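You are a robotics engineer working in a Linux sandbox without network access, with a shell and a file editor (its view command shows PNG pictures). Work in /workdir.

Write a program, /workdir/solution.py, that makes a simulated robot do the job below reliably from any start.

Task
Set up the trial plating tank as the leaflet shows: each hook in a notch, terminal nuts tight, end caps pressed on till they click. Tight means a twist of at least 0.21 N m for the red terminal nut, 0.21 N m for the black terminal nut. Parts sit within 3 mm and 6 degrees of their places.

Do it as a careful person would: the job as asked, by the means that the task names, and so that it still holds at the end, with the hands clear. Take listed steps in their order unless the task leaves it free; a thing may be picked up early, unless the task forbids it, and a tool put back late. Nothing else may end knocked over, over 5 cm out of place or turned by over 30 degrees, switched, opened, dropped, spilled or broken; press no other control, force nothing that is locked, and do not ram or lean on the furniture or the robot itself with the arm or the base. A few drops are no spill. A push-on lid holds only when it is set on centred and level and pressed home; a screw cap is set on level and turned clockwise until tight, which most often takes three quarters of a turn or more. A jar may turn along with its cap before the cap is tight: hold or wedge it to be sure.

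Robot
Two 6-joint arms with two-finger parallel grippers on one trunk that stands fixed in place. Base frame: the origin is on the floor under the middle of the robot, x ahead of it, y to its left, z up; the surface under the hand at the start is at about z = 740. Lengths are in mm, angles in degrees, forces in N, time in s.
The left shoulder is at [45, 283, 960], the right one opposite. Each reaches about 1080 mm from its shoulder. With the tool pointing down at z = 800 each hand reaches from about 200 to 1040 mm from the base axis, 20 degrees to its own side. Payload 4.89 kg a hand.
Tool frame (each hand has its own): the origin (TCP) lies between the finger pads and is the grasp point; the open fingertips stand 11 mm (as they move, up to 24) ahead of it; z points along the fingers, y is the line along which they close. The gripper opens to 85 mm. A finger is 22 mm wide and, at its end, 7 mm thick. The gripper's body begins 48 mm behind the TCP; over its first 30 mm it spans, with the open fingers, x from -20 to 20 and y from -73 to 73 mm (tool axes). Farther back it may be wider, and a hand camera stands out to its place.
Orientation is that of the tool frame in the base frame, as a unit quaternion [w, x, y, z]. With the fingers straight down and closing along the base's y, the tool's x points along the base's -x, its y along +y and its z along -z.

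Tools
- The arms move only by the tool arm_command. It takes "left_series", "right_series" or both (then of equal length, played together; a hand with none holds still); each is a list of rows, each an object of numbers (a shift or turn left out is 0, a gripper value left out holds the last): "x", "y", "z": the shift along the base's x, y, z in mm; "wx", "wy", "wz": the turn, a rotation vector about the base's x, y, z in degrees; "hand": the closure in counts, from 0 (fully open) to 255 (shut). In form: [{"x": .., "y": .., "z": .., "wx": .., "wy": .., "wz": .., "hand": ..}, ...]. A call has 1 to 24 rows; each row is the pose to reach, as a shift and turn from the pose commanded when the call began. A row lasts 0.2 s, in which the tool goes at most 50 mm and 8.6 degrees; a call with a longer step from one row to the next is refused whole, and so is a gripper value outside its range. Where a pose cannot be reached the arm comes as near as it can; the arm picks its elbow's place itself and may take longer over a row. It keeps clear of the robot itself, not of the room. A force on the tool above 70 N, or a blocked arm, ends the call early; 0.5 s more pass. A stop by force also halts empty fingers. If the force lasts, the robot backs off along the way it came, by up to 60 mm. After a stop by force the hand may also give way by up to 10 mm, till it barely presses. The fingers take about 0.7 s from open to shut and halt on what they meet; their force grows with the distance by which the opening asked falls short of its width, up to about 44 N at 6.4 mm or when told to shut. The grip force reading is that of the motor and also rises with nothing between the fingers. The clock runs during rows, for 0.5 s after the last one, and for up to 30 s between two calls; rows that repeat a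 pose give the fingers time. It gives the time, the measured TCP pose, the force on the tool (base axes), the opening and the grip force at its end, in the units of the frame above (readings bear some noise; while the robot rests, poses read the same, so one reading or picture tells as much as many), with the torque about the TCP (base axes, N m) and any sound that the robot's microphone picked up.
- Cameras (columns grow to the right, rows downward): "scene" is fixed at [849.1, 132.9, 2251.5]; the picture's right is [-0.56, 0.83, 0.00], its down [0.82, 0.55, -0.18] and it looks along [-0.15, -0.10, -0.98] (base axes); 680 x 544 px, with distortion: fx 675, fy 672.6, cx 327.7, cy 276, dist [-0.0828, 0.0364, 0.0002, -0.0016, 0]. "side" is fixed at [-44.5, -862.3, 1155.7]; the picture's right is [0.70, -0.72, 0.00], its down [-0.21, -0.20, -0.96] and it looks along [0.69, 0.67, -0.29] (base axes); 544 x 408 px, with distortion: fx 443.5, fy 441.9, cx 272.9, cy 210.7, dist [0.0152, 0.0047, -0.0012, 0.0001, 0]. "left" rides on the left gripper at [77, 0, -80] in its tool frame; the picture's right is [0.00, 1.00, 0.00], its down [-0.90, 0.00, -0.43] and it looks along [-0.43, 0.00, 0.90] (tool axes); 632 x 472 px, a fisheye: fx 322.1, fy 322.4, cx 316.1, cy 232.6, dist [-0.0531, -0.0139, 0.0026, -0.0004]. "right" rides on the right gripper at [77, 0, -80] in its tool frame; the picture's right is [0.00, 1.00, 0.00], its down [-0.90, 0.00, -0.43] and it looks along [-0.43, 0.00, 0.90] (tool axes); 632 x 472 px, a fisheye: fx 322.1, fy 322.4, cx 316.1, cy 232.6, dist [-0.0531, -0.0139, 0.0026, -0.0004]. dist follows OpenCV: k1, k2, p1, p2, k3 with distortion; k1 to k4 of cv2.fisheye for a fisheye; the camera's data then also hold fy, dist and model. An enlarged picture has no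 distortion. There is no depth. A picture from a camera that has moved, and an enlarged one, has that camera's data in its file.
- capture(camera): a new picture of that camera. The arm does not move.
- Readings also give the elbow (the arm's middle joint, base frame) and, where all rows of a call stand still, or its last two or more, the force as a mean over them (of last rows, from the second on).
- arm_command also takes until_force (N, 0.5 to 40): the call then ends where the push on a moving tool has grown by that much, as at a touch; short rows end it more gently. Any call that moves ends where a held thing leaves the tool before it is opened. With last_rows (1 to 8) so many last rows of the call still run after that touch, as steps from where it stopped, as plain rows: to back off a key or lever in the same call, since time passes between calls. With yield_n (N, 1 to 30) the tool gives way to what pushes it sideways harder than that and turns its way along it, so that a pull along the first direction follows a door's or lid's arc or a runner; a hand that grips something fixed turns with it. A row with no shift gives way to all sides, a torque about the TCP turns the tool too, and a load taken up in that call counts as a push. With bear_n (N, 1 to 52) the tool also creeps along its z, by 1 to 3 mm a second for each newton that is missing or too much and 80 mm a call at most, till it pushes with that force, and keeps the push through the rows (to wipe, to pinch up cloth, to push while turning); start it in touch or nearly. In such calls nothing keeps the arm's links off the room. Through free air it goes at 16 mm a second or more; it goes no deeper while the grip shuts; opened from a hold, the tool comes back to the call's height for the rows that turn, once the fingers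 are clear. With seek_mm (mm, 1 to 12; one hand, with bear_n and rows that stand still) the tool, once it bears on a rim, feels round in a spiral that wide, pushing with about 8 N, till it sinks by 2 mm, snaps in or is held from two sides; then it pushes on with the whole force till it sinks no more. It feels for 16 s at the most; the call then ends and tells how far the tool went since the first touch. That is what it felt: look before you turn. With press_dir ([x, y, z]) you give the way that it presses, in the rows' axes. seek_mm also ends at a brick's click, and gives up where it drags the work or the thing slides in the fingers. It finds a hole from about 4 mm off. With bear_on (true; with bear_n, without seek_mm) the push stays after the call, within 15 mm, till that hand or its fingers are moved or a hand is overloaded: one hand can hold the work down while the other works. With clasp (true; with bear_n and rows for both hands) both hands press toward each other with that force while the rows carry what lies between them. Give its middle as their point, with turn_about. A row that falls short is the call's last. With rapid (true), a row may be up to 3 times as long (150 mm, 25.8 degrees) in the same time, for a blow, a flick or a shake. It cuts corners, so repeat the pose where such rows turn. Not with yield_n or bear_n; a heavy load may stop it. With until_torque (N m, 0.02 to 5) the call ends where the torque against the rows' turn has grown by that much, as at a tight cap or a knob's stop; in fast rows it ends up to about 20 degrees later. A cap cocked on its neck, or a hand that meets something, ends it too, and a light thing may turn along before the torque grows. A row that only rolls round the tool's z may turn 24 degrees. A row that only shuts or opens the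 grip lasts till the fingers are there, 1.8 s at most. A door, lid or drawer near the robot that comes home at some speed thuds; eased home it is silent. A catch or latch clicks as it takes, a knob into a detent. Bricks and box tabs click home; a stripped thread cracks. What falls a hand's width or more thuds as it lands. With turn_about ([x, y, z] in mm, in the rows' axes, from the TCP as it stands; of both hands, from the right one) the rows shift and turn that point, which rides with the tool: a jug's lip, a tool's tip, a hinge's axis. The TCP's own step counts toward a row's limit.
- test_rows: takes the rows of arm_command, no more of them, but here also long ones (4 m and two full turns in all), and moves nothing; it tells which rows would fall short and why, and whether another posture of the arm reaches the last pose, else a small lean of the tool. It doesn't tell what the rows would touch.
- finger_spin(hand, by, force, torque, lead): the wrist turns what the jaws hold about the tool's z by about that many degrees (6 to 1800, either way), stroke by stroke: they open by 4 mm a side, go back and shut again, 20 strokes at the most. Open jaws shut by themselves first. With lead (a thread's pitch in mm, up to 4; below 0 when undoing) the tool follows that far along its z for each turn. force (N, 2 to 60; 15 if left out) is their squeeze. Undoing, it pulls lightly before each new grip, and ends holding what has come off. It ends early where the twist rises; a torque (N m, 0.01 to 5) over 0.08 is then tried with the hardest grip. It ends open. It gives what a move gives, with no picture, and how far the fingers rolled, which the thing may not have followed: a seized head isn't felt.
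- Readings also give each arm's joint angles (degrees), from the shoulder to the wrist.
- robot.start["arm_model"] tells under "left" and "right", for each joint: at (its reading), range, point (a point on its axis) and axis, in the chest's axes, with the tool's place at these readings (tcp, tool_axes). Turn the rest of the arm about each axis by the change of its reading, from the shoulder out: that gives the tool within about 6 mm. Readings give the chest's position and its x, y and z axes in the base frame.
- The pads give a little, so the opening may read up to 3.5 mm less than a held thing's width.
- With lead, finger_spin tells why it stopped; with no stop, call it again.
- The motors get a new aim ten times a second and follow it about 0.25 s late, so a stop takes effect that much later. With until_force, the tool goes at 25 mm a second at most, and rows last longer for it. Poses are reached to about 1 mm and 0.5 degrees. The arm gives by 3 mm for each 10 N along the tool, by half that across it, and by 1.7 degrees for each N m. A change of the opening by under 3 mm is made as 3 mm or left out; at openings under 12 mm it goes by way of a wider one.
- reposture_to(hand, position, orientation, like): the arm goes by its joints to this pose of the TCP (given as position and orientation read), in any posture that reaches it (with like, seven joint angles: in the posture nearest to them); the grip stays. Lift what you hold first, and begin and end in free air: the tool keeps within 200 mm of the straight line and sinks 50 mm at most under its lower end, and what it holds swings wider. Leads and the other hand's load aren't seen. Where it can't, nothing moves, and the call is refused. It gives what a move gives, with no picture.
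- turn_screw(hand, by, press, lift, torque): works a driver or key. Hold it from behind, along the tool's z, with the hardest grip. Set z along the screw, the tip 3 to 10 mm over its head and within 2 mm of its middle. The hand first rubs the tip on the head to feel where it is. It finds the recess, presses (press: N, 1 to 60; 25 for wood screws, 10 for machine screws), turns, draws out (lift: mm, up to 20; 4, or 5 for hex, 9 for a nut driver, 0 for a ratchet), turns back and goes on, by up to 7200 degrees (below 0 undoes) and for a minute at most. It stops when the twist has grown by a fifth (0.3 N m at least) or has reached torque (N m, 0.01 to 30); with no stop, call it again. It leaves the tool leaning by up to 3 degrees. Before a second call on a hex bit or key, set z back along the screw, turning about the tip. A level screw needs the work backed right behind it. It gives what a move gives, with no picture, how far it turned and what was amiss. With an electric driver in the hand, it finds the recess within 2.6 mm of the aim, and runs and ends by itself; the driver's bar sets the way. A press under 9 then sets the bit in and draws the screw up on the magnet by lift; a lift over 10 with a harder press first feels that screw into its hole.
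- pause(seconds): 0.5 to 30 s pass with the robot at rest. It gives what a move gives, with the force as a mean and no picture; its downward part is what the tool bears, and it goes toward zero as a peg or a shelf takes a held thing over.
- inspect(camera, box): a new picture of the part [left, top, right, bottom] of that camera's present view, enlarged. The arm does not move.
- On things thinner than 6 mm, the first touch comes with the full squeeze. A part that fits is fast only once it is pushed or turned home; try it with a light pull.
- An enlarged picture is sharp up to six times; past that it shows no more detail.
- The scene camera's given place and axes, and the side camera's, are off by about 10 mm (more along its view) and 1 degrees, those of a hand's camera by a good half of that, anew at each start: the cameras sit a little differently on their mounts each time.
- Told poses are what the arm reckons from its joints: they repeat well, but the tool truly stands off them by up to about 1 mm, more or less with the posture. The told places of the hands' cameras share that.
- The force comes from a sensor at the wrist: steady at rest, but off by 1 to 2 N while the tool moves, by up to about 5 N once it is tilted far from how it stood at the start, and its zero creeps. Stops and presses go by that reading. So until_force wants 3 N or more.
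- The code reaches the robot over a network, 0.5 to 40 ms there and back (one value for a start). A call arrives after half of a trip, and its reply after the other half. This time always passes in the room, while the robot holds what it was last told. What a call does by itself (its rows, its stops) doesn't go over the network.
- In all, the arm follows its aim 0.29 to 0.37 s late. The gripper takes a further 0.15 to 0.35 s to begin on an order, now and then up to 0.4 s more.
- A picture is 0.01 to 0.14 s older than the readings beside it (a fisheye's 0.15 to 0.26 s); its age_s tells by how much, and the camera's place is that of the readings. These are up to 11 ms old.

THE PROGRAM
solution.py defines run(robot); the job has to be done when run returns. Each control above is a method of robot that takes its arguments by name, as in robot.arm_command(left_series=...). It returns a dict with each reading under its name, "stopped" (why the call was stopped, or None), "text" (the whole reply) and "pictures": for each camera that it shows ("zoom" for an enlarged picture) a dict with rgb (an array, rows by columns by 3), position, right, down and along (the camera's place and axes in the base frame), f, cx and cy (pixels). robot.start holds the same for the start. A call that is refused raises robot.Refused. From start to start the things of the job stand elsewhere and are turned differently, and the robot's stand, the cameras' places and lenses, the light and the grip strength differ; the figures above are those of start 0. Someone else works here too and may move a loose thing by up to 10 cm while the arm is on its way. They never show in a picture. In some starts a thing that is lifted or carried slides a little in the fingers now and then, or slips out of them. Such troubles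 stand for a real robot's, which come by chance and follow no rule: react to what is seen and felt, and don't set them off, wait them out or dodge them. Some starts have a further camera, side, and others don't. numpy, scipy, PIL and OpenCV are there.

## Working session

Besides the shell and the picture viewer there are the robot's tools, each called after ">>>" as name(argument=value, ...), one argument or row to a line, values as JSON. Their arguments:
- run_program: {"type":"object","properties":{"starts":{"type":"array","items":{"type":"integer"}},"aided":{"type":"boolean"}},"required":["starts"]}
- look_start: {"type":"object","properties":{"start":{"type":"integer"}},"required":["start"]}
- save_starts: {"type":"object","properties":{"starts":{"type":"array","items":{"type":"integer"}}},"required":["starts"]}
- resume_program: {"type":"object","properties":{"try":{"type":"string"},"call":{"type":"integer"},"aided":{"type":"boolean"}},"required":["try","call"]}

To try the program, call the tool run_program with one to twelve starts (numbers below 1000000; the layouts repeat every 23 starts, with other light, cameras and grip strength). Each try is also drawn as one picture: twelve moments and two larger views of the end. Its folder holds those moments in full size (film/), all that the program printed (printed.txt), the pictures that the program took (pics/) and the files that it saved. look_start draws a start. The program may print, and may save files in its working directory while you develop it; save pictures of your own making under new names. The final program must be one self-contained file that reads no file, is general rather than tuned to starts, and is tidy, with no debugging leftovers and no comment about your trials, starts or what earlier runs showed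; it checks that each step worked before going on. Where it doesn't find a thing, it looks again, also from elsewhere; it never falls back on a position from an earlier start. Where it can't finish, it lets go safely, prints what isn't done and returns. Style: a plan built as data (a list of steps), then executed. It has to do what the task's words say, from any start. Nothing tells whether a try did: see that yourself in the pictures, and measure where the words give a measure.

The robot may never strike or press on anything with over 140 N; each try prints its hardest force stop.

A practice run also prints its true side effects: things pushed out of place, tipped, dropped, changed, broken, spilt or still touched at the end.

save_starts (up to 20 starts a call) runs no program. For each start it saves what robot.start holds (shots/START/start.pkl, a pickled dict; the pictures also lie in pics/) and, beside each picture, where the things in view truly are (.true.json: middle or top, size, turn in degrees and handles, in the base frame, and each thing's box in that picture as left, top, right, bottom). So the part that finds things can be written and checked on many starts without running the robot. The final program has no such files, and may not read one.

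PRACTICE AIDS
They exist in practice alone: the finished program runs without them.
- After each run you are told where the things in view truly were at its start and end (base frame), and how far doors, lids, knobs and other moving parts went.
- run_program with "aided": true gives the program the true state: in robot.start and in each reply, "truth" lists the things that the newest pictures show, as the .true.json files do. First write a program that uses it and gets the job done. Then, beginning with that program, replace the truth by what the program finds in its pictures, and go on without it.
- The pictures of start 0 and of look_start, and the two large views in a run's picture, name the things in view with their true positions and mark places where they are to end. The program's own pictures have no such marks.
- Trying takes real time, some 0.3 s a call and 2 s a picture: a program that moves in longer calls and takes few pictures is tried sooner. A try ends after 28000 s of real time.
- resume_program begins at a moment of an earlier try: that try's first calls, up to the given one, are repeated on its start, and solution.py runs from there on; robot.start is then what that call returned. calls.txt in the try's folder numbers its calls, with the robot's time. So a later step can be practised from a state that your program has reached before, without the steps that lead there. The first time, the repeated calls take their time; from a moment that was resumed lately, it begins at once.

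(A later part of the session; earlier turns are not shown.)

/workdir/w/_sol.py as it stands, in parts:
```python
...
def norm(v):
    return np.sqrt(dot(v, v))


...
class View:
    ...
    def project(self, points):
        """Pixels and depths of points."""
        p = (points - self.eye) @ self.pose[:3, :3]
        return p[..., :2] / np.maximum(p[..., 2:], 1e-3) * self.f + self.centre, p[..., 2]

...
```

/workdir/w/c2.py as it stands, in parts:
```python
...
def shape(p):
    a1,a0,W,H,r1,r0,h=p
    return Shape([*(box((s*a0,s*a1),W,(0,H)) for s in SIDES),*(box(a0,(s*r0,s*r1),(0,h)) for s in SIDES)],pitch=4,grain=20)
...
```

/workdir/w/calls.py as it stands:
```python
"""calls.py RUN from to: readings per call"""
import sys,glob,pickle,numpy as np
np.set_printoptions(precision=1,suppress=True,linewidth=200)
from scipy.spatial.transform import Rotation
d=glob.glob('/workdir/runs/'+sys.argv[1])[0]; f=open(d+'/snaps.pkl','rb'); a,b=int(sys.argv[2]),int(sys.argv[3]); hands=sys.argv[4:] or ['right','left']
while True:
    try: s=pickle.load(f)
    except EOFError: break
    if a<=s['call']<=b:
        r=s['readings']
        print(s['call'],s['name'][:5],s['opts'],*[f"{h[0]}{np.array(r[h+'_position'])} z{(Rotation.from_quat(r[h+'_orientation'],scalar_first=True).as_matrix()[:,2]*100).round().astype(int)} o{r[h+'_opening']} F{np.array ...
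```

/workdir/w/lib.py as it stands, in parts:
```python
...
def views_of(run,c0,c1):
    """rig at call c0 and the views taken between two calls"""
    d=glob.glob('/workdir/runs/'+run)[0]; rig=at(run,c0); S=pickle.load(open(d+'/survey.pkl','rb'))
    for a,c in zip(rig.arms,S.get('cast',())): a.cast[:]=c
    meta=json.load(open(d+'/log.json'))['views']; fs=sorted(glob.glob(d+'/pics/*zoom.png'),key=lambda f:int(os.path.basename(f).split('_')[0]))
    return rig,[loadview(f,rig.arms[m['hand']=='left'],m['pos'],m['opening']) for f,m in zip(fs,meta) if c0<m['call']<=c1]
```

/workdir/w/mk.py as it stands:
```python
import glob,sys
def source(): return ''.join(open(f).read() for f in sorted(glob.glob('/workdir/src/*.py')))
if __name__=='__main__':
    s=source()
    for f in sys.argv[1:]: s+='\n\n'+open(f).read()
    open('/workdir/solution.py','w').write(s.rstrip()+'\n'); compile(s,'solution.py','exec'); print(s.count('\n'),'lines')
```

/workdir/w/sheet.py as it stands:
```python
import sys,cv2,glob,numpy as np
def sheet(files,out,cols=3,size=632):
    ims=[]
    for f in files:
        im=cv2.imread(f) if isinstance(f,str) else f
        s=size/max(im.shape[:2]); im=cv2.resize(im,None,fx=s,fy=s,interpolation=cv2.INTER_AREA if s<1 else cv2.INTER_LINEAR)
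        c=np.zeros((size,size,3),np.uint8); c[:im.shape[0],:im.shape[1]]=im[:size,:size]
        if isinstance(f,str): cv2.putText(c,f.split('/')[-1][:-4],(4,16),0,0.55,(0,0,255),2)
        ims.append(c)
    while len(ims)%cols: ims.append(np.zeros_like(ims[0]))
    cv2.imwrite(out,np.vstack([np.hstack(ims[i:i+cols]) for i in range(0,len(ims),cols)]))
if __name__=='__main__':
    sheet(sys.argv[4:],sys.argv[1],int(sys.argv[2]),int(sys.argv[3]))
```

>>> run_program(
  starts=[77,78,79,80,81,82,83,84,85,86,87,88],
)

```text
start 77: the program ran to its end; ended at 2436 s after 1020 calls; force stops 0; side effects: none; picture: runs/029_start77/film.png
truly, at the start (base frame, mm): trial tank middle [560.0, -61.0, 811.0], turned -94.0 degrees; anode bar middle [685.0, 128.0, 761.0], turned 0.0 degrees; nickel anode middle [744.0, -199.0, 745.0], turned 68.0 degrees; nickel anode middle [522.0, -436.0, 745.0], turned -99.0 degrees; cathode bar middle [798.0, 262.0, 747.0], turned -7.0 degrees; brass test panel middle [728.0, -568.0, 744.0], turned -14.0 degrees; brass test panel middle [789.0, -77.0, 744.0], turned 63.0 degrees; brass test panel middle [433.0, -307.0, 744.0], turned -123.0 degrees; anode bar middle [644.0, 168.0, 761.0], turned 177.0 degrees; nickel anode middle [618.0, -471.0, 745.0], turned 112.0 degrees; nickel anode middle [851.0, -379.0, 754.0], turned -148.0 degrees; immersion heater middle [705.0, 339.0, 820.0], turned -80.0 degrees; stem thermometer middle [432.0, 390.0, 796.0], turned 52.0 degrees; air pipe middle [648.0, 329.0, 817.0], turned -80.0 degrees; red terminal nut middle [621.0, -292.0, 751.0], turned 67.0 degrees; end cap middle [488.0, -238.0, 749.0], turned 97.0 degrees
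truly, at the end (base frame, mm): trial tank middle [560.0, -61.0, 811.0], turned -94.0 degrees; anode bar middle [586.0, -62.0, 870.0], turned 86.0 degrees; nickel anode middle [583.0, -103.0, 828.0], turned -94.0 degrees; nickel anode middle [483.0, -96.0, 828.0], turned -94.0 degrees; cathode bar middle [536.0, -59.0, 870.0], turned 86.0 degrees; brass test panel middle [532.0, -119.0, 828.0], turned -94.0 degrees; brass test panel middle [535.0, -60.0, 828.0], turned -93.0 degrees; brass test panel middle [540.0, 1.0, 828.0], turned -93.0 degrees; anode bar middle [486.0, -55.0, 870.0], turned 86.0 degrees; nickel anode middle [489.0, -15.0, 828.0], turned -94.0 degrees; nickel anode middle [589.0, -22.0, 828.0], turned -94.0 degrees; immersion heater middle [644.0, 3.0, 833.0], turned -95.0 degrees; stem thermometer middle [639.0, -66.0, 822.0], turned 95.0 degrees; air pipe middle [634.0, -136.0, 830.0], turned 94.0 degrees; red terminal nut middle [577.0, -187.0, 884.0], turned 24.0 degrees; end cap middle [594.0, 62.0, 882.0], turned 149.0 degrees
The tank is set up.
1919 168 1020 215

start 78: the program ran to its end; ended at 2449 s after 1053 calls; force stops 1, the hardest at 70 N; side effects: none; picture: runs/029_start78/film.png
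truly, at the start (base frame, mm): trial tank middle [620.0, -13.0, 811.0], turned -88.0 degrees; anode bar middle [631.0, 183.0, 761.0], turned 0.0 degrees; nickel anode middle [456.0, -191.0, 745.0], turned 161.0 degrees; nickel anode middle [786.0, 5.0, 795.0], turned 102.0 degrees; cathode bar middle [696.0, 277.0, 761.0], turned 6.0 degrees; brass test panel middle [673.0, -478.0, 744.0], turned 91.0 degrees; brass test panel middle [432.0, -370.0, 744.0], turned -17.0 degrees; brass test panel middle [449.0, -91.0, 744.0], turned 124.0 degrees; anode bar middle [631.0, 225.0, 761.0], turned 0.0 degrees; nickel anode middle [819.0, -287.0, 745.0], turned 72.0 degrees; nickel anode middle [830.0, -406.0, 745.0], turned 52.0 degrees; immersion heater middle [698.0, 377.0, 820.0], turned -91.0 degrees; stem thermometer middle [781.0, 424.0, 754.0], turned 112.0 degrees; air pipe middle [640.0, 377.0, 817.0], turned -91.0 degrees; red terminal nut middle [375.0, -140.0, 751.0], turned 174.0 degrees; end cap middle [467.0, -4.0, 749.0], turned -135.0 degrees
truly, at the end (base frame, mm): trial tank middle [619.0, -13.0, 811.0], turned -88.0 degrees; anode bar middle [645.0, -13.0, 870.0], turned 91.0 degrees; nickel anode middle [545.0, -55.0, 828.0], turned -89.0 degrees; nickel anode middle [543.0, 25.0, 828.0], turned -90.0 degrees; cathode bar middle [595.0, -13.0, 870.0], turned -89.0 degrees; brass test panel middle [596.0, -73.0, 828.0], turned -89.0 degrees; brass test panel middle [592.0, 46.0, 828.0], turned -89.0 degrees; brass test panel middle [595.0, -14.0, 828.0], turned -88.0 degrees; anode bar middle [544.0, -15.0, 870.0], turned -88.0 degrees; nickel anode middle [645.0, -53.0, 828.0], turned -88.0 degrees; nickel anode middle [644.0, 28.0, 828.0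], turned -88.0 degrees; immersion heater middle [696.0, 60.0, 833.0], turned -89.0 degrees; stem thermometer middle [698.0, -11.0, 822.0], turned -176.0 degrees; air pipe middle [700.0, -81.0, 830.0], turned -35.0 degrees; red terminal nut middle [648.0, -137.0, 884.0], turned 67.0 degrees; end cap middle [641.0, 113.0, 882.0], turned -1.0 degrees
The tank is set up.
1971 171 1053 233

start 79: the program ran to its end; ended at 2420 s after 1034 calls; force stops 0; side effects: none; picture: runs/029_start79/film.png
truly, at the start (base frame, mm): trial tank middle [628.0, -142.0, 811.0], turned 9.0 degrees; anode bar middle [764.0, 34.0, 761.0], turned 0.0 degrees; nickel anode middle [822.0, -599.0, 797.0], turned -180.0 degrees; nickel anode middle [854.0, -391.0, 750.0], turned -106.0 degrees; cathode bar middle [837.0, 124.0, 761.0], turned 6.0 degrees; brass test panel middle [790.0, -294.0, 744.0], turned -103.0 degrees; brass test panel middle [727.0, -415.0, 747.0], turned -64.0 degrees; brass test panel middle [919.0, -481.0, 744.0], turned 117.0 degrees; anode bar middle [764.0, 76.0, 761.0], turned 0.0 degrees; nickel anode middle [590.0, -481.0, 745.0], turned 64.0 degrees; nickel anode middle [754.0, -460.0, 750.0], turned 96.0 degrees; immersion heater middle [879.0, 221.0, 820.0], turned -90.0 degrees; stem thermometer middle [913.0, 301.0, 750.0], turned 160.0 degrees; air pipe middle [821.0, 221.0, 817.0], turned -90.0 degrees; red terminal nut middle [888.0, -118.0, 751.0], turned 2.0 degrees; end cap middle [858.0, -223.0, 749.0], turned 76.0 degrees
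truly, at the end (base frame, mm): trial tank middle [628.0, -142.0, 811.0], turned 9.0 degrees; anode bar middle [625.0, -117.0, 870.0], turned 9.0 degrees; nickel anode middle [600.0, -222.0, 828.0], turned 7.0 degrees; nickel anode middle [586.0, -123.0, 828.0], turned 9.0 degrees; cathode bar middle [633.0, -166.0, 870.0], turned 9.0 degrees; brass test panel middle [692.0, -157.0, 828.0], turned 8.0 degrees; brass test panel middle [632.0, -167.0, 828.0], turned 10.0 degrees; brass test panel middle [575.0, -176.0, 828.0], turned 9.0 degrees; anode bar middle [640.0, -215.0, 870.0], turned 9.0 degrees; nickel anode middle [679.0, -210.0, 828.0], turned 9.0 degrees; nickel anode middle [665.0, -112.0, 828.0], turned 9.0 degrees; immersion heater middle [547.0, -75.0, 833.0], turned -172.0 degrees; stem thermometer middle [616.0, -64.0, 822.0], turned -166.0 degrees; air pipe middle [685.0, -53.0, 830.0], turned 172.0 degrees; red terminal nut middle [748.0, -97.0, 884.0], turned 153.0 degrees; end cap middle [501.0, -136.0, 882.0], turned 70.0 degrees
The tank is set up.
1894 162 1034 228

start 80: the program ran to its end; ended at 3033 s after 1328 calls; force stops 0; side effects: none; picture: runs/029_start80/film.png
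truly, at the start (base frame, mm): trial tank middle [687.0, -103.0, 811.0], turned -2.0 degrees; anode bar middle [679.0, 68.0, 761.0], turned 1.0 degrees; nickel anode middle [701.0, -263.0, 745.0], turned -68.0 degrees; nickel anode middle [525.0, -265.0, 745.0], turned -93.0 degrees; cathode bar middle [677.0, 152.0, 761.0], turned 1.0 degrees; brass test panel middle [752.0, -343.0, 750.0], turned -90.0 degrees; brass test panel middle [654.0, -470.0, 744.0], turned 179.0 degrees; brass test panel middle [875.0, -521.0, 744.0], turned 31.0 degrees; anode bar middle [678.0, 110.0, 761.0], turned 1.0 degrees; nickel anode middle [798.0, -546.0, 750.0], turned -149.0 degrees; nickel anode middle [865.0, -393.0, 745.0], turned 43.0 degrees; immersion heater middle [773.0, 277.0, 820.0], turned -88.0 degrees; stem thermometer middle [664.0, 347.0, 750.0], turned 86.0 degrees; air pipe middle [715.0, 276.0, 817.0], turned -88.0 degrees; red terminal nut middle [476.0, -104.0, 751.0], turned 8.0 degrees; end cap middle [776.0, -271.0, 749.0], turned -5.0 degrees
truly, at the end (base frame, mm): trial tank middle [687.0, -103.0, 811.0], turned -3.0 degrees; anode bar middle [688.0, -78.0, 870.0], turned 177.0 degrees; nickel anode middle [644.0, -176.0, 828.0], turned -3.0 degrees; nickel anode middle [723.0, -179.0, 828.0], turned -2.0 degrees; cathode bar middle [686.0, -127.0, 870.0], turned -3.0 degrees; brass test panel middle [686.0, -128.0, 828.0], turned -3.0 degrees; brass test panel middle [746.0, -131.0, 828.0], turned -3.0 degrees; brass test panel middle [626.0, -125.0, 828.0], turned -3.0 degrees; anode bar middle [684.0, -178.0, 870.0], turned 177.0 degrees; nickel anode middle [648.0, -76.0, 828.0], turned -3.0 degrees; nickel anode middle [728.0, -80.0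, 828.0], turned -3.0 degrees; immersion heater middle [620.0, -21.0, 833.0], turned 176.0 degrees; stem thermometer middle [691.0, -24.0, 822.0], turned 159.0 degrees; air pipe middle [760.0, -27.0, 830.0], turned -14.0 degrees; red terminal nut middle [808.0, -183.0, 884.0], turned -30.0 degrees; end cap middle [811.0, -133.0, 882.0], turned 89.0 degrees
The tank is set up.
2335 269 1328 298

start 81: the program ran to its end; ended at 3553 s after 1684 calls; force stops 0; side effects: none; picture: runs/029_start81/film.png
truly, at the start (base frame, mm): trial tank middle [552.0, 12.0, 811.0], turned 169.0 degrees; anode bar middle [740.0, 181.0, 761.0], turned 1.0 degrees; nickel anode middle [794.0, -483.0, 745.0], turned 62.0 degrees; nickel anode middle [787.0, -368.0, 753.0], turned -175.0 degrees; cathode bar middle [715.0, 272.0, 761.0], turned 176.0 degrees; brass test panel middle [692.0, -190.0, 744.0], turned 175.0 degrees; brass test panel middle [832.0, -306.0, 759.0], turned -95.0 degrees; brass test panel middle [559.0, -443.0, 744.0], turned -38.0 degrees; anode bar middle [739.0, 223.0, 761.0], turned 1.0 degrees; nickel anode middle [848.0, -212.0, 750.0], turned -42.0 degrees; nickel anode middle [877.0, -439.0, 745.0], turned 27.0 degrees; immersion heater middle [856.0, 369.0, 820.0], turned -84.0 degrees; stem thermometer middle [899.0, 393.0, 808.0], turned -90.0 degrees; air pipe middle [799.0, 363.0, 817.0], turned -84.0 degrees; red terminal nut middle [855.0, -41.0, 751.0], turned 132.0 degrees; end cap middle [649.0, -265.0, 749.0], turned 145.0 degrees
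truly, at the end (base frame, mm): trial tank middle [552.0, 11.0, 811.0], turned 169.0 degrees; anode bar middle [565.0, 84.0, 870.0], turned -11.0 degrees; nickel anode middle [527.0, 92.0, 828.0], turned 170.0 degrees; nickel anode middle [510.0, -6.0, 828.0], turned 169.0 degrees; cathode bar middle [557.0, 35.0, 870.0], turned 169.0 degrees; brass test panel middle [558.0, 35.0, 828.0], turned 170.0 degrees; brass test panel middle [498.0, 47.0, 828.0], turned 170.0 degrees; brass test panel middle [617.0, 25.0, 828.0], turned 170.0 degrees; anode bar middle [548.0, -14.0, 870.0], turned -11.0 degrees; nickel anode middle [588.0, -21.0, 828.0], turned 169.0 degrees; nickel anode middle [606.0, 77.0, 828.0], turned 169.0 degrees; immersion heater middle [606.0, -80.0, 833.0], turned 168.0 degrees; stem thermometer middle [537.0, -66.0, 822.0], turned -126.0 degrees; air pipe middle [468.0, -53.0, 830.0], turned 153.0 degrees; red terminal nut middle [424.0, 9.0, 884.0], turned 153.0 degrees; end cap middle [433.0, 58.0, 882.0], turned -91.0 degrees
The tank is set up.
2740 476 1684 425

start 82: the program ran to its end; ended at 3139 s after 1405 calls; force stops 0; side effects: none; picture: runs/029_start82/film.png
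truly, at the start (base frame, mm): trial tank middle [740.0, -165.0, 811.0], turned -93.0 degrees; anode bar middle [774.0, 38.0, 761.0], turned -8.0 degrees; nickel anode middle [875.0, -544.0, 748.0], turned 127.0 degrees; nickel anode middle [570.0, -425.0, 745.0], turned -153.0 degrees; cathode bar middle [785.0, 121.0, 761.0], turned -8.0 degrees; brass test panel middle [664.0, -520.0, 744.0], turned 167.0 degrees; brass test panel middle [507.0, -347.0, 761.0], turned 99.0 degrees; brass test panel middle [862.0, -363.0, 744.0], turned -140.0 degrees; anode bar middle [779.0, 79.0, 761.0], turned -8.0 degrees; nickel anode middle [966.0, -572.0, 745.0], turned 60.0 degrees; nickel anode middle [659.0, -393.0, 745.0], turned -124.0 degrees; immersion heater middle [855.0, 224.0, 820.0], turned -94.0 degrees; stem thermometer middle [709.0, 268.0, 755.0], turned 29.0 degrees; air pipe middle [798.0, 228.0, 817.0], turned -94.0 degrees; red terminal nut middle [589.0, -209.0, 751.0], turned 49.0 degrees; end cap middle [540.0, -343.0, 749.0], turned 111.0 degrees
truly, at the end (base frame, mm): trial tank middle [740.0, -165.0, 811.0], turned -93.0 degrees; anode bar middle [765.0, -166.0, 870.0], turned -93.0 degrees; nickel anode middle [762.0, -207.0, 828.0], turned -95.0 degrees; nickel anode middle [668.0, -122.0, 828.0], turned -93.0 degrees; cathode bar middle [716.0, -164.0, 870.0], turned -93.0 degrees; brass test panel middle [715.0, -165.0, 828.0], turned -93.0 degrees; brass test panel middle [712.0, -225.0, 828.0], turned -92.0 degrees; brass test panel middle [719.0, -103.0, 828.0], turned -93.0 degrees; anode bar middle [666.0, -161.0, 870.0], turned 87.0 degrees; nickel anode middle [766.0, -127.0, 828.0], turned -93.0 degrees; nickel anode middle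 [663.0, -202.0, 828.0], turned -92.0 degrees; immersion heater middle [822.0, -100.0, 833.0], turned 87.0 degrees; stem thermometer middle [818.0, -169.0, 822.0], turned 177.0 degrees; air pipe middle [814.0, -240.0, 830.0], turned -30.0 degrees; red terminal nut middle [758.0, -291.0, 884.0], turned -82.0 degrees; end cap middle [672.0, -36.0, 882.0], turned 146.0 degrees
The tank is set up.
2387 274 1405 321

start 83: the program ran to its end; ended at 2521 s after 1035 calls; force stops 0; side effects: none; picture: runs/029_start83/film.png
truly, at the start (base frame, mm): trial tank middle [699.0, -19.0, 811.0], turned -84.0 degrees; anode bar middle [707.0, 179.0, 761.0], turned 1.0 degrees; nickel anode middle [680.0, -271.0, 748.0], turned -37.0 degrees; nickel anode middle [529.0, -174.0, 745.0], turned 103.0 degrees; cathode bar middle [648.0, 428.0, 747.0], turned 178.0 degrees; brass test panel middle [898.0, -275.0, 744.0], turned 81.0 degrees; brass test panel middle [808.0, -455.0, 744.0], turned -21.0 degrees; brass test panel middle [600.0, -450.0, 744.0], turned -114.0 degrees; anode bar middle [706.0, 221.0, 761.0], turned 1.0 degrees; nickel anode middle [524.0, -383.0, 745.0], turned -32.0 degrees; nickel anode middle [893.0, -369.0, 745.0], turned 80.0 degrees; immersion heater middle [745.0, 335.0, 820.0], turned -93.0 degrees; stem thermometer middle [906.0, 434.0, 796.0], turned 56.0 degrees; air pipe middle [687.0, 338.0, 817.0], turned -93.0 degrees; red terminal nut middle [501.0, -109.0, 751.0], turned -50.0 degrees; end cap middle [547.0, -112.0, 749.0], turned 75.0 degrees
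truly, at the end (base frame, mm): trial tank middle [699.0, -18.0, 811.0], turned -84.0 degrees; anode bar middle [725.0, -16.0, 870.0], turned 96.0 degrees; nickel anode middle [730.0, -57.0, 828.0], turned -84.0 degrees; nickel anode middle [620.0, 13.0, 828.0], turned -83.0 degrees; cathode bar middle [675.0, -22.0, 870.0], turned 96.0 degrees; brass test panel middle [682.0, -82.0, 828.0], turned -83.0 degrees; brass test panel middle [675.0, -21.0, 828.0], turned -84.0 degrees; brass test panel middle [668.0, 37.0, 828.0], turned -83.0 degrees; anode bar middle [625.0, -26.0, 870.0], turned -84.0 degrees; nickel anode middle [629.0, -66.0, 828.0], turned -84.0 degrees; nickel anode middle [721.0, 23.0, 828.0], turned -84.0 degrees; immersion heater middle [770.0, 60.0, 833.0], turned -82.0 degrees; stem thermometer middle [778.0, -10.0, 822.0], turned 91.0 degrees; air pipe middle [785.0, -79.0, 830.0], turned -82.0 degrees; red terminal nut middle [639.0, -151.0, 884.0], turned -155.0 degrees; end cap middle [711.0, 109.0, 882.0], turned 136.0 degrees
The tank is set up.
1960 171 1035 214

start 84: the program ran to its end; ended at 3126 s after 1419 calls; force stops 0; side effects: none; picture: runs/029_start84/film.png
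truly, at the start (base frame, mm): trial tank middle [691.0, 46.0, 811.0], turned 180.0 degrees; anode bar middle [503.0, 159.0, 747.0], turned 91.0 degrees; nickel anode middle [665.0, -373.0, 750.0], turned 154.0 degrees; nickel anode middle [873.0, -355.0, 745.0], turned 58.0 degrees; cathode bar middle [684.0, 458.0, 747.0], turned -180.0 degrees; brass test panel middle [798.0, -278.0, 747.0], turned 109.0 degrees; brass test panel middle [817.0, -137.0, 744.0], turned 176.0 degrees; brass test panel middle [751.0, -211.0, 750.0], turned -98.0 degrees; anode bar middle [691.0, 255.0, 761.0], turned -3.0 degrees; nickel anode middle [496.0, -259.0, 745.0], turned 21.0 degrees; nickel anode middle [842.0, -211.0, 793.0], turned 134.0 degrees; immersion heater middle [767.0, 381.0, 820.0], turned -94.0 degrees; stem thermometer middle [665.0, 306.0, 750.0], turned -135.0 degrees; air pipe middle [709.0, 385.0, 817.0], turned -94.0 degrees; red terminal nut middle [563.0, -116.0, 751.0], turned -39.0 degrees; end cap middle [625.0, -177.0, 749.0], turned 91.0 degrees
truly, at the end (base frame, mm): trial tank middle [691.0, 46.0, 811.0], turned 180.0 degrees; anode bar middle [691.0, 21.0, 870.0], turned 180.0 degrees; nickel anode middle [731.0, 21.0, 828.0], turned 180.0 degrees; nickel anode middle [652.0, 121.0, 828.0], turned -180.0 degrees; cathode bar middle [691.0, 70.0, 870.0], turned 180.0 degrees; brass test panel middle [631.0, 71.0, 828.0], turned 180.0 degrees; brass test panel middle [751.0, 71.0, 828.0], turned -180.0 degrees; brass test panel middle [691.0, 71.0, 828.0], turned 180.0 degrees; anode bar middle [692.0, 121.0, 870.0], turned 0.0 degrees; nickel anode middle [733.0, 121.0, 828.0], turned -180.0 degrees; nickel anode middle [650.0, 21.0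, 828.0], turned 180.0 degrees; immersion heater middle [761.0, -33.0, 833.0], turned -179.0 degrees; stem thermometer middle [691.0, -33.0, 822.0], turned 161.0 degrees; air pipe middle [621.0, -33.0, 830.0], turned -87.0 degrees; red terminal nut middle [566.0, 121.0, 884.0], turned -69.0 degrees; end cap middle [816.0, 20.0, 882.0], turned 136.0 degrees
The tank is set up.
2261 221 1419 318

start 85: the program ran to its end; ended at 2880 s after 1246 calls; force stops 0; side effects: none; picture: runs/029_start85/film.png
truly, at the start (base frame, mm): trial tank middle [692.0, -27.0, 811.0], turned -88.0 degrees; anode bar middle [504.0, 16.0, 747.0], turned 78.0 degrees; nickel anode middle [826.0, -219.0, 745.0], turned 157.0 degrees; nickel anode middle [682.0, -457.0, 745.0], turned -145.0 degrees; cathode bar middle [589.0, 313.0, 747.0], turned 1.0 degrees; brass test panel middle [852.0, -287.0, 744.0], turned 116.0 degrees; brass test panel middle [720.0, -334.0, 806.0], turned -62.0 degrees; brass test panel middle [440.0, -347.0, 744.0], turned -72.0 degrees; anode bar middle [513.0, 195.0, 756.0], turned -180.0 degrees; nickel anode middle [639.0, -318.0, 745.0], turned 2.0 degrees; nickel anode middle [875.0, -424.0, 745.0], turned 88.0 degrees; immersion heater middle [763.0, 404.0, 820.0], turned -76.0 degrees; stem thermometer middle [584.0, 475.0, 796.0], turned -76.0 degrees; air pipe middle [707.0, 389.0, 817.0], turned -76.0 degrees; red terminal nut middle [422.0, -116.0, 751.0], turned -100.0 degrees; end cap middle [459.0, -206.0, 749.0], turned -82.0 degrees
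truly, at the end (base frame, mm): trial tank middle [691.0, -27.0, 811.0], turned -88.0 degrees; anode bar middle [717.0, -26.0, 870.0], turned 92.0 degrees; nickel anode middle [617.0, 12.0, 828.0], turned -88.0 degrees; nickel anode middle [719.0, -66.0, 828.0], turned -87.0 degrees; cathode bar middle [668.0, -28.0, 870.0], turned -88.0 degrees; brass test panel middle [670.0, -89.0, 828.0], turned -88.0 degrees; brass test panel middle [666.0, 32.0, 828.0], turned -88.0 degrees; brass test panel middle [668.0, -29.0, 828.0], turned -88.0 degrees; anode bar middle [618.0, -29.0, 870.0], turned -88.0 degrees; nickel anode middle [716.0, 14.0, 828.0], turned -88.0 degrees; nickel anode middle [619.0, -70.0, 828.0], turned -88.0 degrees; immersion heater middle [768.0, 46.0, 833.0], turned -91.0 degrees; stem thermometer middle [770.0, -24.0, 822.0], turned -140.0 degrees; air pipe middle [772.0, -95.0, 830.0], turned 16.0 degrees; red terminal nut middle [721.0, -151.0, 884.0], turned 1.0 degrees; end cap middle [613.0, 96.0, 882.0], turned 39.0 degrees
The tank is set up.
2131 199 1246 270

start 86: the program ran to its end; ended at 2740 s after 1146 calls; force stops 0; side effects: none; picture: runs/029_start86/film.png
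truly, at the start (base frame, mm): trial tank middle [625.0, 30.0, 811.0], turned -90.0 degrees; anode bar middle [601.0, 222.0, 761.0], turned -1.0 degrees; nickel anode middle [420.0, -239.0, 745.0], turned -90.0 degrees; nickel anode middle [494.0, -59.0, 795.0], turned 114.0 degrees; cathode bar middle [603.0, 305.0, 761.0], turned -2.0 degrees; brass test panel middle [791.0, -181.0, 796.0], turned 98.0 degrees; brass test panel middle [752.0, 39.0, 794.0], turned -89.0 degrees; brass test panel middle [575.0, -221.0, 750.0], turned 97.0 degrees; anode bar middle [602.0, 264.0, 761.0], turned -1.0 degrees; nickel anode middle [770.0, -102.0, 745.0], turned 25.0 degrees; nickel anode middle [633.0, -348.0, 753.0], turned -40.0 degrees; immersion heater middle [679.0, 430.0, 820.0], turned -101.0 degrees; stem thermometer middle [692.0, 357.0, 750.0], turned 44.0 degrees; air pipe middle [622.0, 441.0, 817.0], turned -101.0 degrees; red terminal nut middle [382.0, -96.0, 751.0], turned -177.0 degrees; end cap middle [410.0, 76.0, 749.0], turned -35.0 degrees
truly, at the end (base frame, mm): trial tank middle [624.0, 30.0, 811.0], turned -90.0 degrees; anode bar middle [650.0, 30.0, 870.0], turned 90.0 degrees; nickel anode middle [550.0, 71.0, 828.0], turned -91.0 degrees; nickel anode middle [550.0, -10.0, 828.0], turned -90.0 degrees; cathode bar middle [600.0, 30.0, 870.0], turned -90.0 degrees; brass test panel middle [599.0, 90.0, 828.0], turned -89.0 degrees; brass test panel middle [600.0, -31.0, 828.0], turned -89.0 degrees; brass test panel middle [600.0, 31.0, 828.0], turned -90.0 degrees; anode bar middle [550.0, 31.0, 870.0], turned -90.0 degrees; nickel anode middle [650.0, 71.0, 828.0], turned -90.0 degrees; nickel anode middle [649.0, -11.0, 828.0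], turned -90.0 degrees; immersion heater middle [703.0, 100.0, 833.0], turned -89.0 degrees; stem thermometer middle [703.0, 30.0, 822.0], turned -14.0 degrees; air pipe middle [703.0, -40.0, 830.0], turned -26.0 degrees; red terminal nut middle [550.0, -95.0, 884.0], turned 81.0 degrees; end cap middle [600.0, -95.0, 882.0], turned 74.0 degrees
The tank is set up.
2276 286 1146 253

start 87: the program ran to its end; ended at 2937 s after 1260 calls; force stops 0; side effects: sr wrench gold was pushed out of place; picture: runs/029_start87/film.png
truly, at the start (base frame, mm): trial tank middle [670.0, -85.0, 811.0], turned -89.0 degrees; anode bar middle [663.0, 119.0, 761.0], turned 9.0 degrees; nickel anode middle [630.0, -435.0, 748.0], turned -106.0 degrees; nickel anode middle [764.0, -548.0, 745.0], turned 84.0 degrees; cathode bar middle [651.0, 202.0, 761.0], turned 9.0 degrees; brass test panel middle [449.0, -197.0, 744.0], turned -177.0 degrees; brass test panel middle [625.0, -353.0, 747.0], turned -138.0 degrees; brass test panel middle [732.0, -375.0, 750.0], turned -97.0 degrees; anode bar middle [657.0, 160.0, 761.0], turned 9.0 degrees; nickel anode middle [771.0, -281.0, 745.0], turned -144.0 degrees; nickel anode middle [551.0, -413.0, 759.0], turned -180.0 degrees; immersion heater middle [705.0, 305.0, 820.0], turned -89.0 degrees; stem thermometer middle [678.0, 407.0, 750.0], turned 123.0 degrees; air pipe middle [647.0, 304.0, 817.0], turned -89.0 degrees; red terminal nut middle [522.0, -119.0, 751.0], turned -56.0 degrees; end cap middle [503.0, -250.0, 749.0], turned 91.0 degrees
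truly, at the end (base frame, mm): trial tank middle [670.0, -85.0, 811.0], turned -89.0 degrees; anode bar middle [695.0, -85.0, 870.0], turned 91.0 degrees; nickel anode middle [694.0, -44.0, 828.0], turned -87.0 degrees; nickel anode middle [594.0, -46.0, 828.0], turned -88.0 degrees; cathode bar middle [646.0, -86.0, 870.0], turned 91.0 degrees; brass test panel middle [645.0, -25.0, 828.0], turned -89.0 degrees; brass test panel middle [647.0, -146.0, 828.0], turned -87.0 degrees; brass test panel middle [646.0, -86.0, 828.0], turned -88.0 degrees; anode bar middle [595.0, -86.0, 870.0], turned 91.0 degrees; nickel anode middle [695.0, -125.0, 828.0], turned -87.0 degrees; nickel anode middle [596.0, -127.0, 828.0], turned -89.0 degrees; immersion heater middle [747.0, -13.0, 833.0], turned -89.0 degrees; stem thermometer middle [748.0, -84.0, 822.0], turned -134.0 degrees; air pipe middle [750.0, -154.0, 830.0], turned -134.0 degrees; red terminal nut middle [698.0, -210.0, 884.0], turned 155.0 degrees; end cap middle [593.0, 38.0, 882.0], turned -12.0 degrees
The tank is set up.
2368 268 1260 273

start 88: the program ran to its end; ended at 2813 s after 1235 calls; force stops 0; side effects: none; picture: runs/029_start88/film.png
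truly, at the start (base frame, mm): trial tank middle [639.0, -92.0, 811.0], turned 170.0 degrees; anode bar middle [787.0, 70.0, 761.0], turned 0.0 degrees; nickel anode middle [851.0, -171.0, 745.0], turned -154.0 degrees; nickel anode middle [880.0, -615.0, 745.0], turned 30.0 degrees; cathode bar middle [775.0, 171.0, 761.0], turned -1.0 degrees; brass test panel middle [511.0, -342.0, 744.0], turned -63.0 degrees; brass test panel middle [666.0, -530.0, 744.0], turned 2.0 degrees; brass test panel middle [559.0, -449.0, 744.0], turned 130.0 degrees; anode bar middle [774.0, 129.0, 761.0], turned -1.0 degrees; nickel anode middle [692.0, -232.0, 745.0], turned 79.0 degrees; nickel anode middle [821.0, -586.0, 763.0], turned -85.0 degrees; immersion heater middle [804.0, 256.0, 820.0], turned -114.0 degrees; stem thermometer middle [573.0, 248.0, 750.0], turned -12.0 degrees; air pipe middle [751.0, 279.0, 817.0], turned -114.0 degrees; red terminal nut middle [679.0, -376.0, 751.0], turned -163.0 degrees; end cap middle [694.0, -327.0, 749.0], turned 140.0 degrees
truly, at the end (base frame, mm): trial tank middle [639.0, -92.0, 811.0], turned 169.0 degrees; anode bar middle [634.0, -117.0, 870.0], turned 170.0 degrees; nickel anode middle [615.0, -11.0, 828.0], turned 170.0 degrees; nickel anode middle [674.0, -124.0, 828.0], turned 170.0 degrees; cathode bar middle [644.0, -68.0, 870.0], turned 169.0 degrees; brass test panel middle [703.0, -79.0, 828.0], turned 169.0 degrees; brass test panel middle [584.0, -56.0, 828.0], turned 168.0 degrees; brass test panel middle [643.0, -67.0, 828.0], turned 170.0 degrees; anode bar middle [653.0, -18.0, 870.0], turned -10.0 degrees; nickel anode middle [693.0, -25.0, 828.0], turned 169.0 degrees; nickel anode middle [595.0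, -110.0, 828.0], turned 170.0 degrees; immersion heater middle [693.0, -182.0, 833.0], turned 168.0 degrees; stem thermometer middle [624.0, -169.0, 822.0], turned -61.0 degrees; air pipe middle [555.0, -157.0, 830.0], turned 79.0 degrees; red terminal nut middle [530.0, 4.0, 884.0], turned -173.0 degrees; end cap middle [520.0, -45.0, 882.0], turned -105.0 degrees
The tank is set up.
2139 222 1235 283
```

```bash
cd /workdir; python3 w/tr.py '029_start87' | cut -c1-900; python3 w/tr.py '029_start78' | cut -c1-900; grep -n "STOPPED" runs/029_start78/trace.txt | cut -c1-200
```

```text
029_start87 (cf)(cf(comb) no)(comb) #-2 #-1 #0 ks3, #1 khs0, #2 ks1, #3 ks1, #4 ks1, #5 khs0, #6 kr<unshi F 0.30 n29><g2 0.79 0.79 [-0.1,-0.5,-0.9,-4.4,-0.0,-0.6] n30>r(cf) ks8,T #7 ks8,T #8 kr(cf) ks<g2 0.35 0.35 [0.6,0.2,-0.5,0.5,-0.6,-0.0] n45>8,T #9 ks4,* #10 ks4,* #11 ks4,* #12 khs<al 0.39 [0.6,-0.4]><al 0.44 [0.6,1.4]>0,<al 0.43 [0.5,1.5]> #13 khs1, #14 k<shut 20.10><g2 0.70 0.71 [0.2,1.4,1.8,-0.1,4.8,-3.1] n72>r(cf) k<DROP[400,-174,786]>(SEARCH)(comb)[panel[388,-167,743]z0.23 s0.64] khs-1, #15 khs-0, #16 kh<DROP[467,118,867]>(SEARCH)(comb)[anode[367,205,751]z0.0 s0.64] khs1, #17 kr<DROP[338,2,806]>(SEARCH)(comb)[anode[293,-9,753]z-0.0 s0.64] kh<g2 0.79 0.79 [-5.0,0.7,0.1,-0.5,-3.8,-1.1] n98>h<DROP[501,149,909]>(SEARCH)(comb)[anode[632,272,747]z0.12 s0.62] khs0, #18 kh<DROP[429,-187,910]>(SEARCH)(comb)[anode[481,-278,744]z0.22 s0.62] khs1, #-1 review<ss True 0.39 [-0.2,0.1,-0.2,-0.
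029_start78 (cf)(cf)(cf)(cf)(cf)(cf)(cf) #-2 #-1 #0 ks0, #1 khs-0, #2 ks0, #3 ks0, #4 ks0, #5 k(cf) ks0, #6 ks8,T #7 ks8,T #8 ks8,T #9 ks4,* #10 k<c544 arm_command stopped in row 1 (right hand): the force on the tool passed its limit at 70 N (the readings are from after the stop); the commande><shut 0.00>(reloc)(cf(comb)[cap[570,-294,749]z1.0 s0.59] no)<c596 the fingers did not get hold of the cap> ks3,* #11 kr(cf) ks4,* #12 ks3, #13 khs<g2 0.60 0.63 [-0.1,-0.1,-2.4,-0.1,-0.3,0.1] n64>1, #14 ks7, #15 ks<g2 0.67 0.67 [-0.0,-1.0,-3.2,-2.5,-0.4,-0.2] n73>s16,0, #16 khs0, #17 khs-0, #18 kr(cf) khs-1, #-1 review<ss True 0.43 [0.2,0.2,-0.5,-0.1,-0.0,-75.0] n99><ss True 0.45 [0.9,-0.4,-0.2,-0.2,0.2,0.2] n107>(reloc) #-1 END@2448
112: 994 c445  STOPPED finger_spin the twist at the wrist rose to the torque asked for
128:1214 c474  STOPPED finger_spin the twist at the wrist rose to the torque asked for
144:1431 c502  STOPPED finger_spin the twist at the wrist rose to the torque asked for
162:1514 c544  STOPPED arm_command stopped in row 1 (right hand): the force on the tool passed its limit at 70 N (the readings are from after the stop); the commanded pose is now the measured one
```

View /workdir/runs/029_start87/film.png

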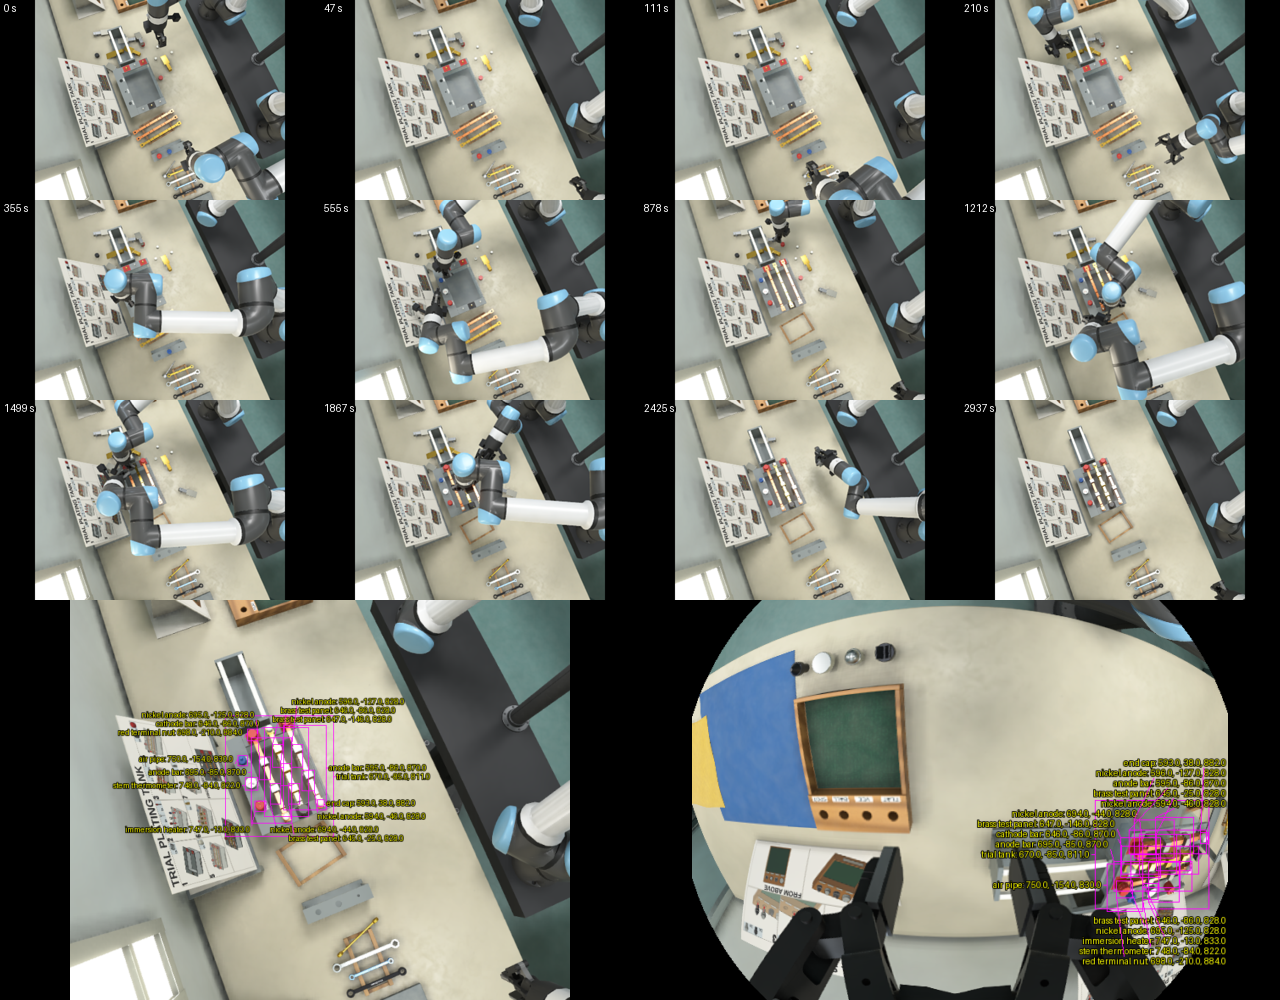

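```bash
cd /workdir && python3 w/tr.py '029_start87' 1 1 -v | cut -c1-260; grep -n "thermometer" runs/029_start87/trace.txt | head -5 | cut -c1-160;  sed -n 155,175p runs/029_start78/trace.txt | cut -c1-170; ls runs/029_start87/film | head -20
```

```text
029_start87 
#1@383
 c239 > pick pick thermometer l c4.8 w6 tip[0,-7,-32] rel75 tilt7 at[712,429,755] | sight True 0.60 [0.4,-0.0,0.2] n5 | unshifted True 0.57 6.00 n6
 c253 > hand_over pass thermometer r c3.7 w32 tip[0,0,5] rel0 tilt38 at[513,-172,943] | gauge 2 0.68 0.68 [-0.3,-0.8,0.4,0.1,-0.1,0.5] n7
 c268 > seat seat thermometer r c0.0 w32 tip[0,0,6] rel0 tilt0 at[749,-83,862] | align 0.75 [-0.2,-0.1] [[0.2,-0.1]] | gauge 2 0.67 0.67 [-0.2,-0.2,-0.4,0.1,0.3,0.1] n8 | lower 0.05 [4.2,-1.7,4.4] | align 0.76 [-0.4,0.0] [[-0.1,-0.1]] | shows_seated True 0.63 
13: 141 c128 = find [<thermometer [676, 408, 748] z[0.85, 0.5, 0.16] s0.54>]
19: 185 c137 > confirm <thermometer [676, 408, 748] z[0.85, 0.5, 0.16] s0.54>
21: 232 c171   = find [<thermometer [676, 407, 750] z[0.84, 0.53, 0.13] s0.81>]
39: 383 c239 STEP 1 thermometer in its hole
40: 383 c239 > pick pick thermometer l c4.8 w6 tip[0, -7, -32] rel75 tilt7 at[712, 429, 755] thermometer in its hole
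1472 c523  shows_seated True 0.63 [-0.3, -0.4, 0.1, 0.4, 0.3, 179.9] n42
1479 c527  lower 3.71 [-0.8, -0.1, 1.0]
1493 c532  HEARD snap
1493 c532  touch 28 16.23
1495 c534 STEP 10 middle end cap
1495 c534 > pick pick cap r c3.3 w18 tip[0, 0, 13] rel0 tilt1 at[571, -299, 741] middle end cap
1506 c539  sight True 0.58 [0.8, 1.0, 0.0] n43
1514 c544  STOPPED arm_command stopped in row 1 (right hand): the force on the tool passed its limit at 70 N (the readings are from after the stop); the commanded pose is
1514 c544  shut 0.00
1519 c546  > relocate <rack [667, -341, 798] z[0.0, -0.0, 1.0] s0.64>
1539 c561  > confirm <cap [572, -299, 750] z[0.01, 0.01, 1.0] s0.61>
1571 c577   > comb [572.02, -298.92, 754.37] 110 None n5
1595 c596    = find [<cap [570, -294, 749] z[-0.0, 0.0, 1.0] s0.59>]
1595 c596  = confirm False
1595 c596 ! pick the fingers did not get hold of the cap
1595 c596 > pick pick cap r c2.5 w18 tip[0, 0, 10] rel0 tilt0 at[571, -294, 740] middle end cap
1605 c601  sight True 0.59 [-0.2, 0.5, 0.0] n44
1618 c609  unshifted True 0.54 17.60 n45
1618 c609 > seat seat cap r c0.5 w18 tip[0, 0, 9] rel0 tilt0 at[598, -139, 873] drop3.5 middle end cap
1627 c614  align 0.64 [0.4, 0.0] [[0.8, -0.2]]
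1627 c614  gauge 2 0.59 0.59 [-0.0, -0.1, 0.2, -0.1, 0.1, -0.0] n46
00_0s.png
01_47s.png
02_111s.png
03_210s.png
04_355s.png
05_555s.png
06_878s.png
07_1212s.png
08_1499s.png
09_1867s.png
10_2425s.png
11_2937s.png
```

```bash
cd /workdir && export OMP_NUM_THREADS=1 && cat > w/q16.py <<'EOF'
from lib import *
rig,V=views_of('029_start87',137,250); C=rig.world.clutter.data; print(len(V))
ims=[]
for v in [V[0],V[1],V[2],V[-1]]:
    im=v.rgb[:,:,::-1].copy(); near=C[norm(C-(690,450,760))<150]
    for q in v.project(near)[0]: cv2.circle(im,tuple(q.astype(int)),2,(0,255,0),-1)
    ims.append(cv2.resize(im,(600,600*im.shape[0]//im.shape[1])))
h=max(i.shape[0] for i in ims); ims=[cv2.copyMakeBorder(i,0,h-i.shape[0],0,0,0) for i in ims]
cv2.imwrite('a.png',np.vstack([np.hstack(ims[:2]),np.hstack(ims[2:])]))
EOF
cd w; python3 q16.py; cd ..; python3 w/calls.py 029_start87 240 254 left | cut -c1-170;  python3 w/calls.py 029_start78 538 546 right | cut -c1-170
```

```text
30
240 arm_c {} l[746.6 -13.7 971.2] z[  -1    0 -100] o35.5 F[ 0.1 -0.5  0.2] q[23 47  0 48 94 90 37]  
241 arm_c {} l[746.6 -13.7 971.2] z[  -1    0 -100] o35.5 F[-0.4 -1.   0.1] q[23 47  0 48 94 90 37]  
242 arm_c {} l[746.6 -13.7 971.3] z[  -1    0 -100] o19.6 F[-0.1 -0.9  0.1] q[23 47  0 48 95 90 37]  
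243 arm_c {} l[696.1 419.5 839.1] z[-11  -7 -99] o19.6 F[ 0.3 -0.5  1. ] q[-13  33   0  92 118  88  19]  
244 pause {'seconds': 0.5} l[696.1 419.4 838.8] z[-11  -7 -99] o19.6 F[ 0.7 -0.4  1.2] q[-13  33   0  92 118  88  19]  
246 arm_c {} l[695.8 419.4 838.8] z[-11  -7 -99] o19.6 F[0.3 0.2 1. ] q[-13  33   0  93 119  87  19]  
247 arm_c {} l[697.1 418.7 838.9] z[-11  -7 -99] o19.6 F[0.2 0.2 0.5] q[-13  33   0  92 118  88  19]  
248 arm_c {} l[695.9 418.9 837.7] z[-11  -6 -99] o19.6 F[ 0.2 -0.6  0.6] q[-13  33   0  93 119  88  19]  
249 arm_c {'until_force': 8} l[688.3 414.7 769.4] z[-10  -7 -99] o19.6 F[ 0.1 -0.4  0.5] q[-13  38   0  97 128  88  20]  
250 arm_c {} l[688.3 414.7 769.4] z[-10  -7 -99] o6.0 F[ 0.4 -0.8  0.9] q[-13  38   0  97 128  88  20]  
251 arm_c {'until_force': 12} l[688.  414.6 839.6] z[-10  -7 -99] o6.0 F[ 0.5 -0.3  0.1] q[-13  32   0  94 119  88  20]  
252 pause {'seconds': 0.5} l[688.  414.6 839.4] z[-10  -7 -99] o6.0 F[ 0.5 -0.8  0.1] q[-13  32   0  94 120  88  20]  
254 arm_c {} l[688.  414.6 839.4] z[-10  -7 -99] o6.0 F[ 0.3 -0.5  0.1] q[-13  32   0  94 120  88  20]  
538 pause {'seconds': 0.5} r[ 570.8 -297.8  848. ] z[  -3   -1 -100] o32.0 F[-0.9 -0.4  1.5] q[ -1  18   0 116 132  90 -35]  
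540 arm_c {} r[ 573.5 -297.3  847.7] z[  -2    0 -100] o32.0 F[-1.5 -0.8  0.7] q[ -1  18   0 116 133  90 -35]  
541 arm_c {} r[ 572.5 -297.5  847.9] z[  -2    0 -100] o32.0 F[-0.9 -0.6  1. ] q[ -1  18   0 116 133  90 -35]  
542 arm_c {} r[ 573.4 -296.3  848. ] z[  -2    0 -100] o32.0 F[-0.8 -0.7  0.9] q[ -1  18   0 116 133  90 -35]  
543 arm_c {'until_force': 8} r[ 571.2 -298.2  777.6] z[  -2   -1 -100] o32.0 F[-1.  -1.3  0.9] q[ -1  26   0 119 144  90 -36]  
544 arm_c {} r[ 571.7 -297.5  781.2] z[  -2    0 -100] o0.0 F[-2.1  0.   5.1] q[ -1  26   0 118 143  90 -36] stopped in row 1 (right hand): the force on the tool passed  
545 arm_c {} r[ 571.5 -297.9  779.8] z[  -2    0 -100] o32.0 F[-0.8 -0.3  1.2] q[ -1  26   0 119 143  90 -36]  
546 arm_c {'until_force': 15} r[ 572.8 -297.   848.1] z[  -2    0 -100] o32.0 F[-0.1 -0.3  0.4] q[ -1  18   0 116 133  90 -35]  
```

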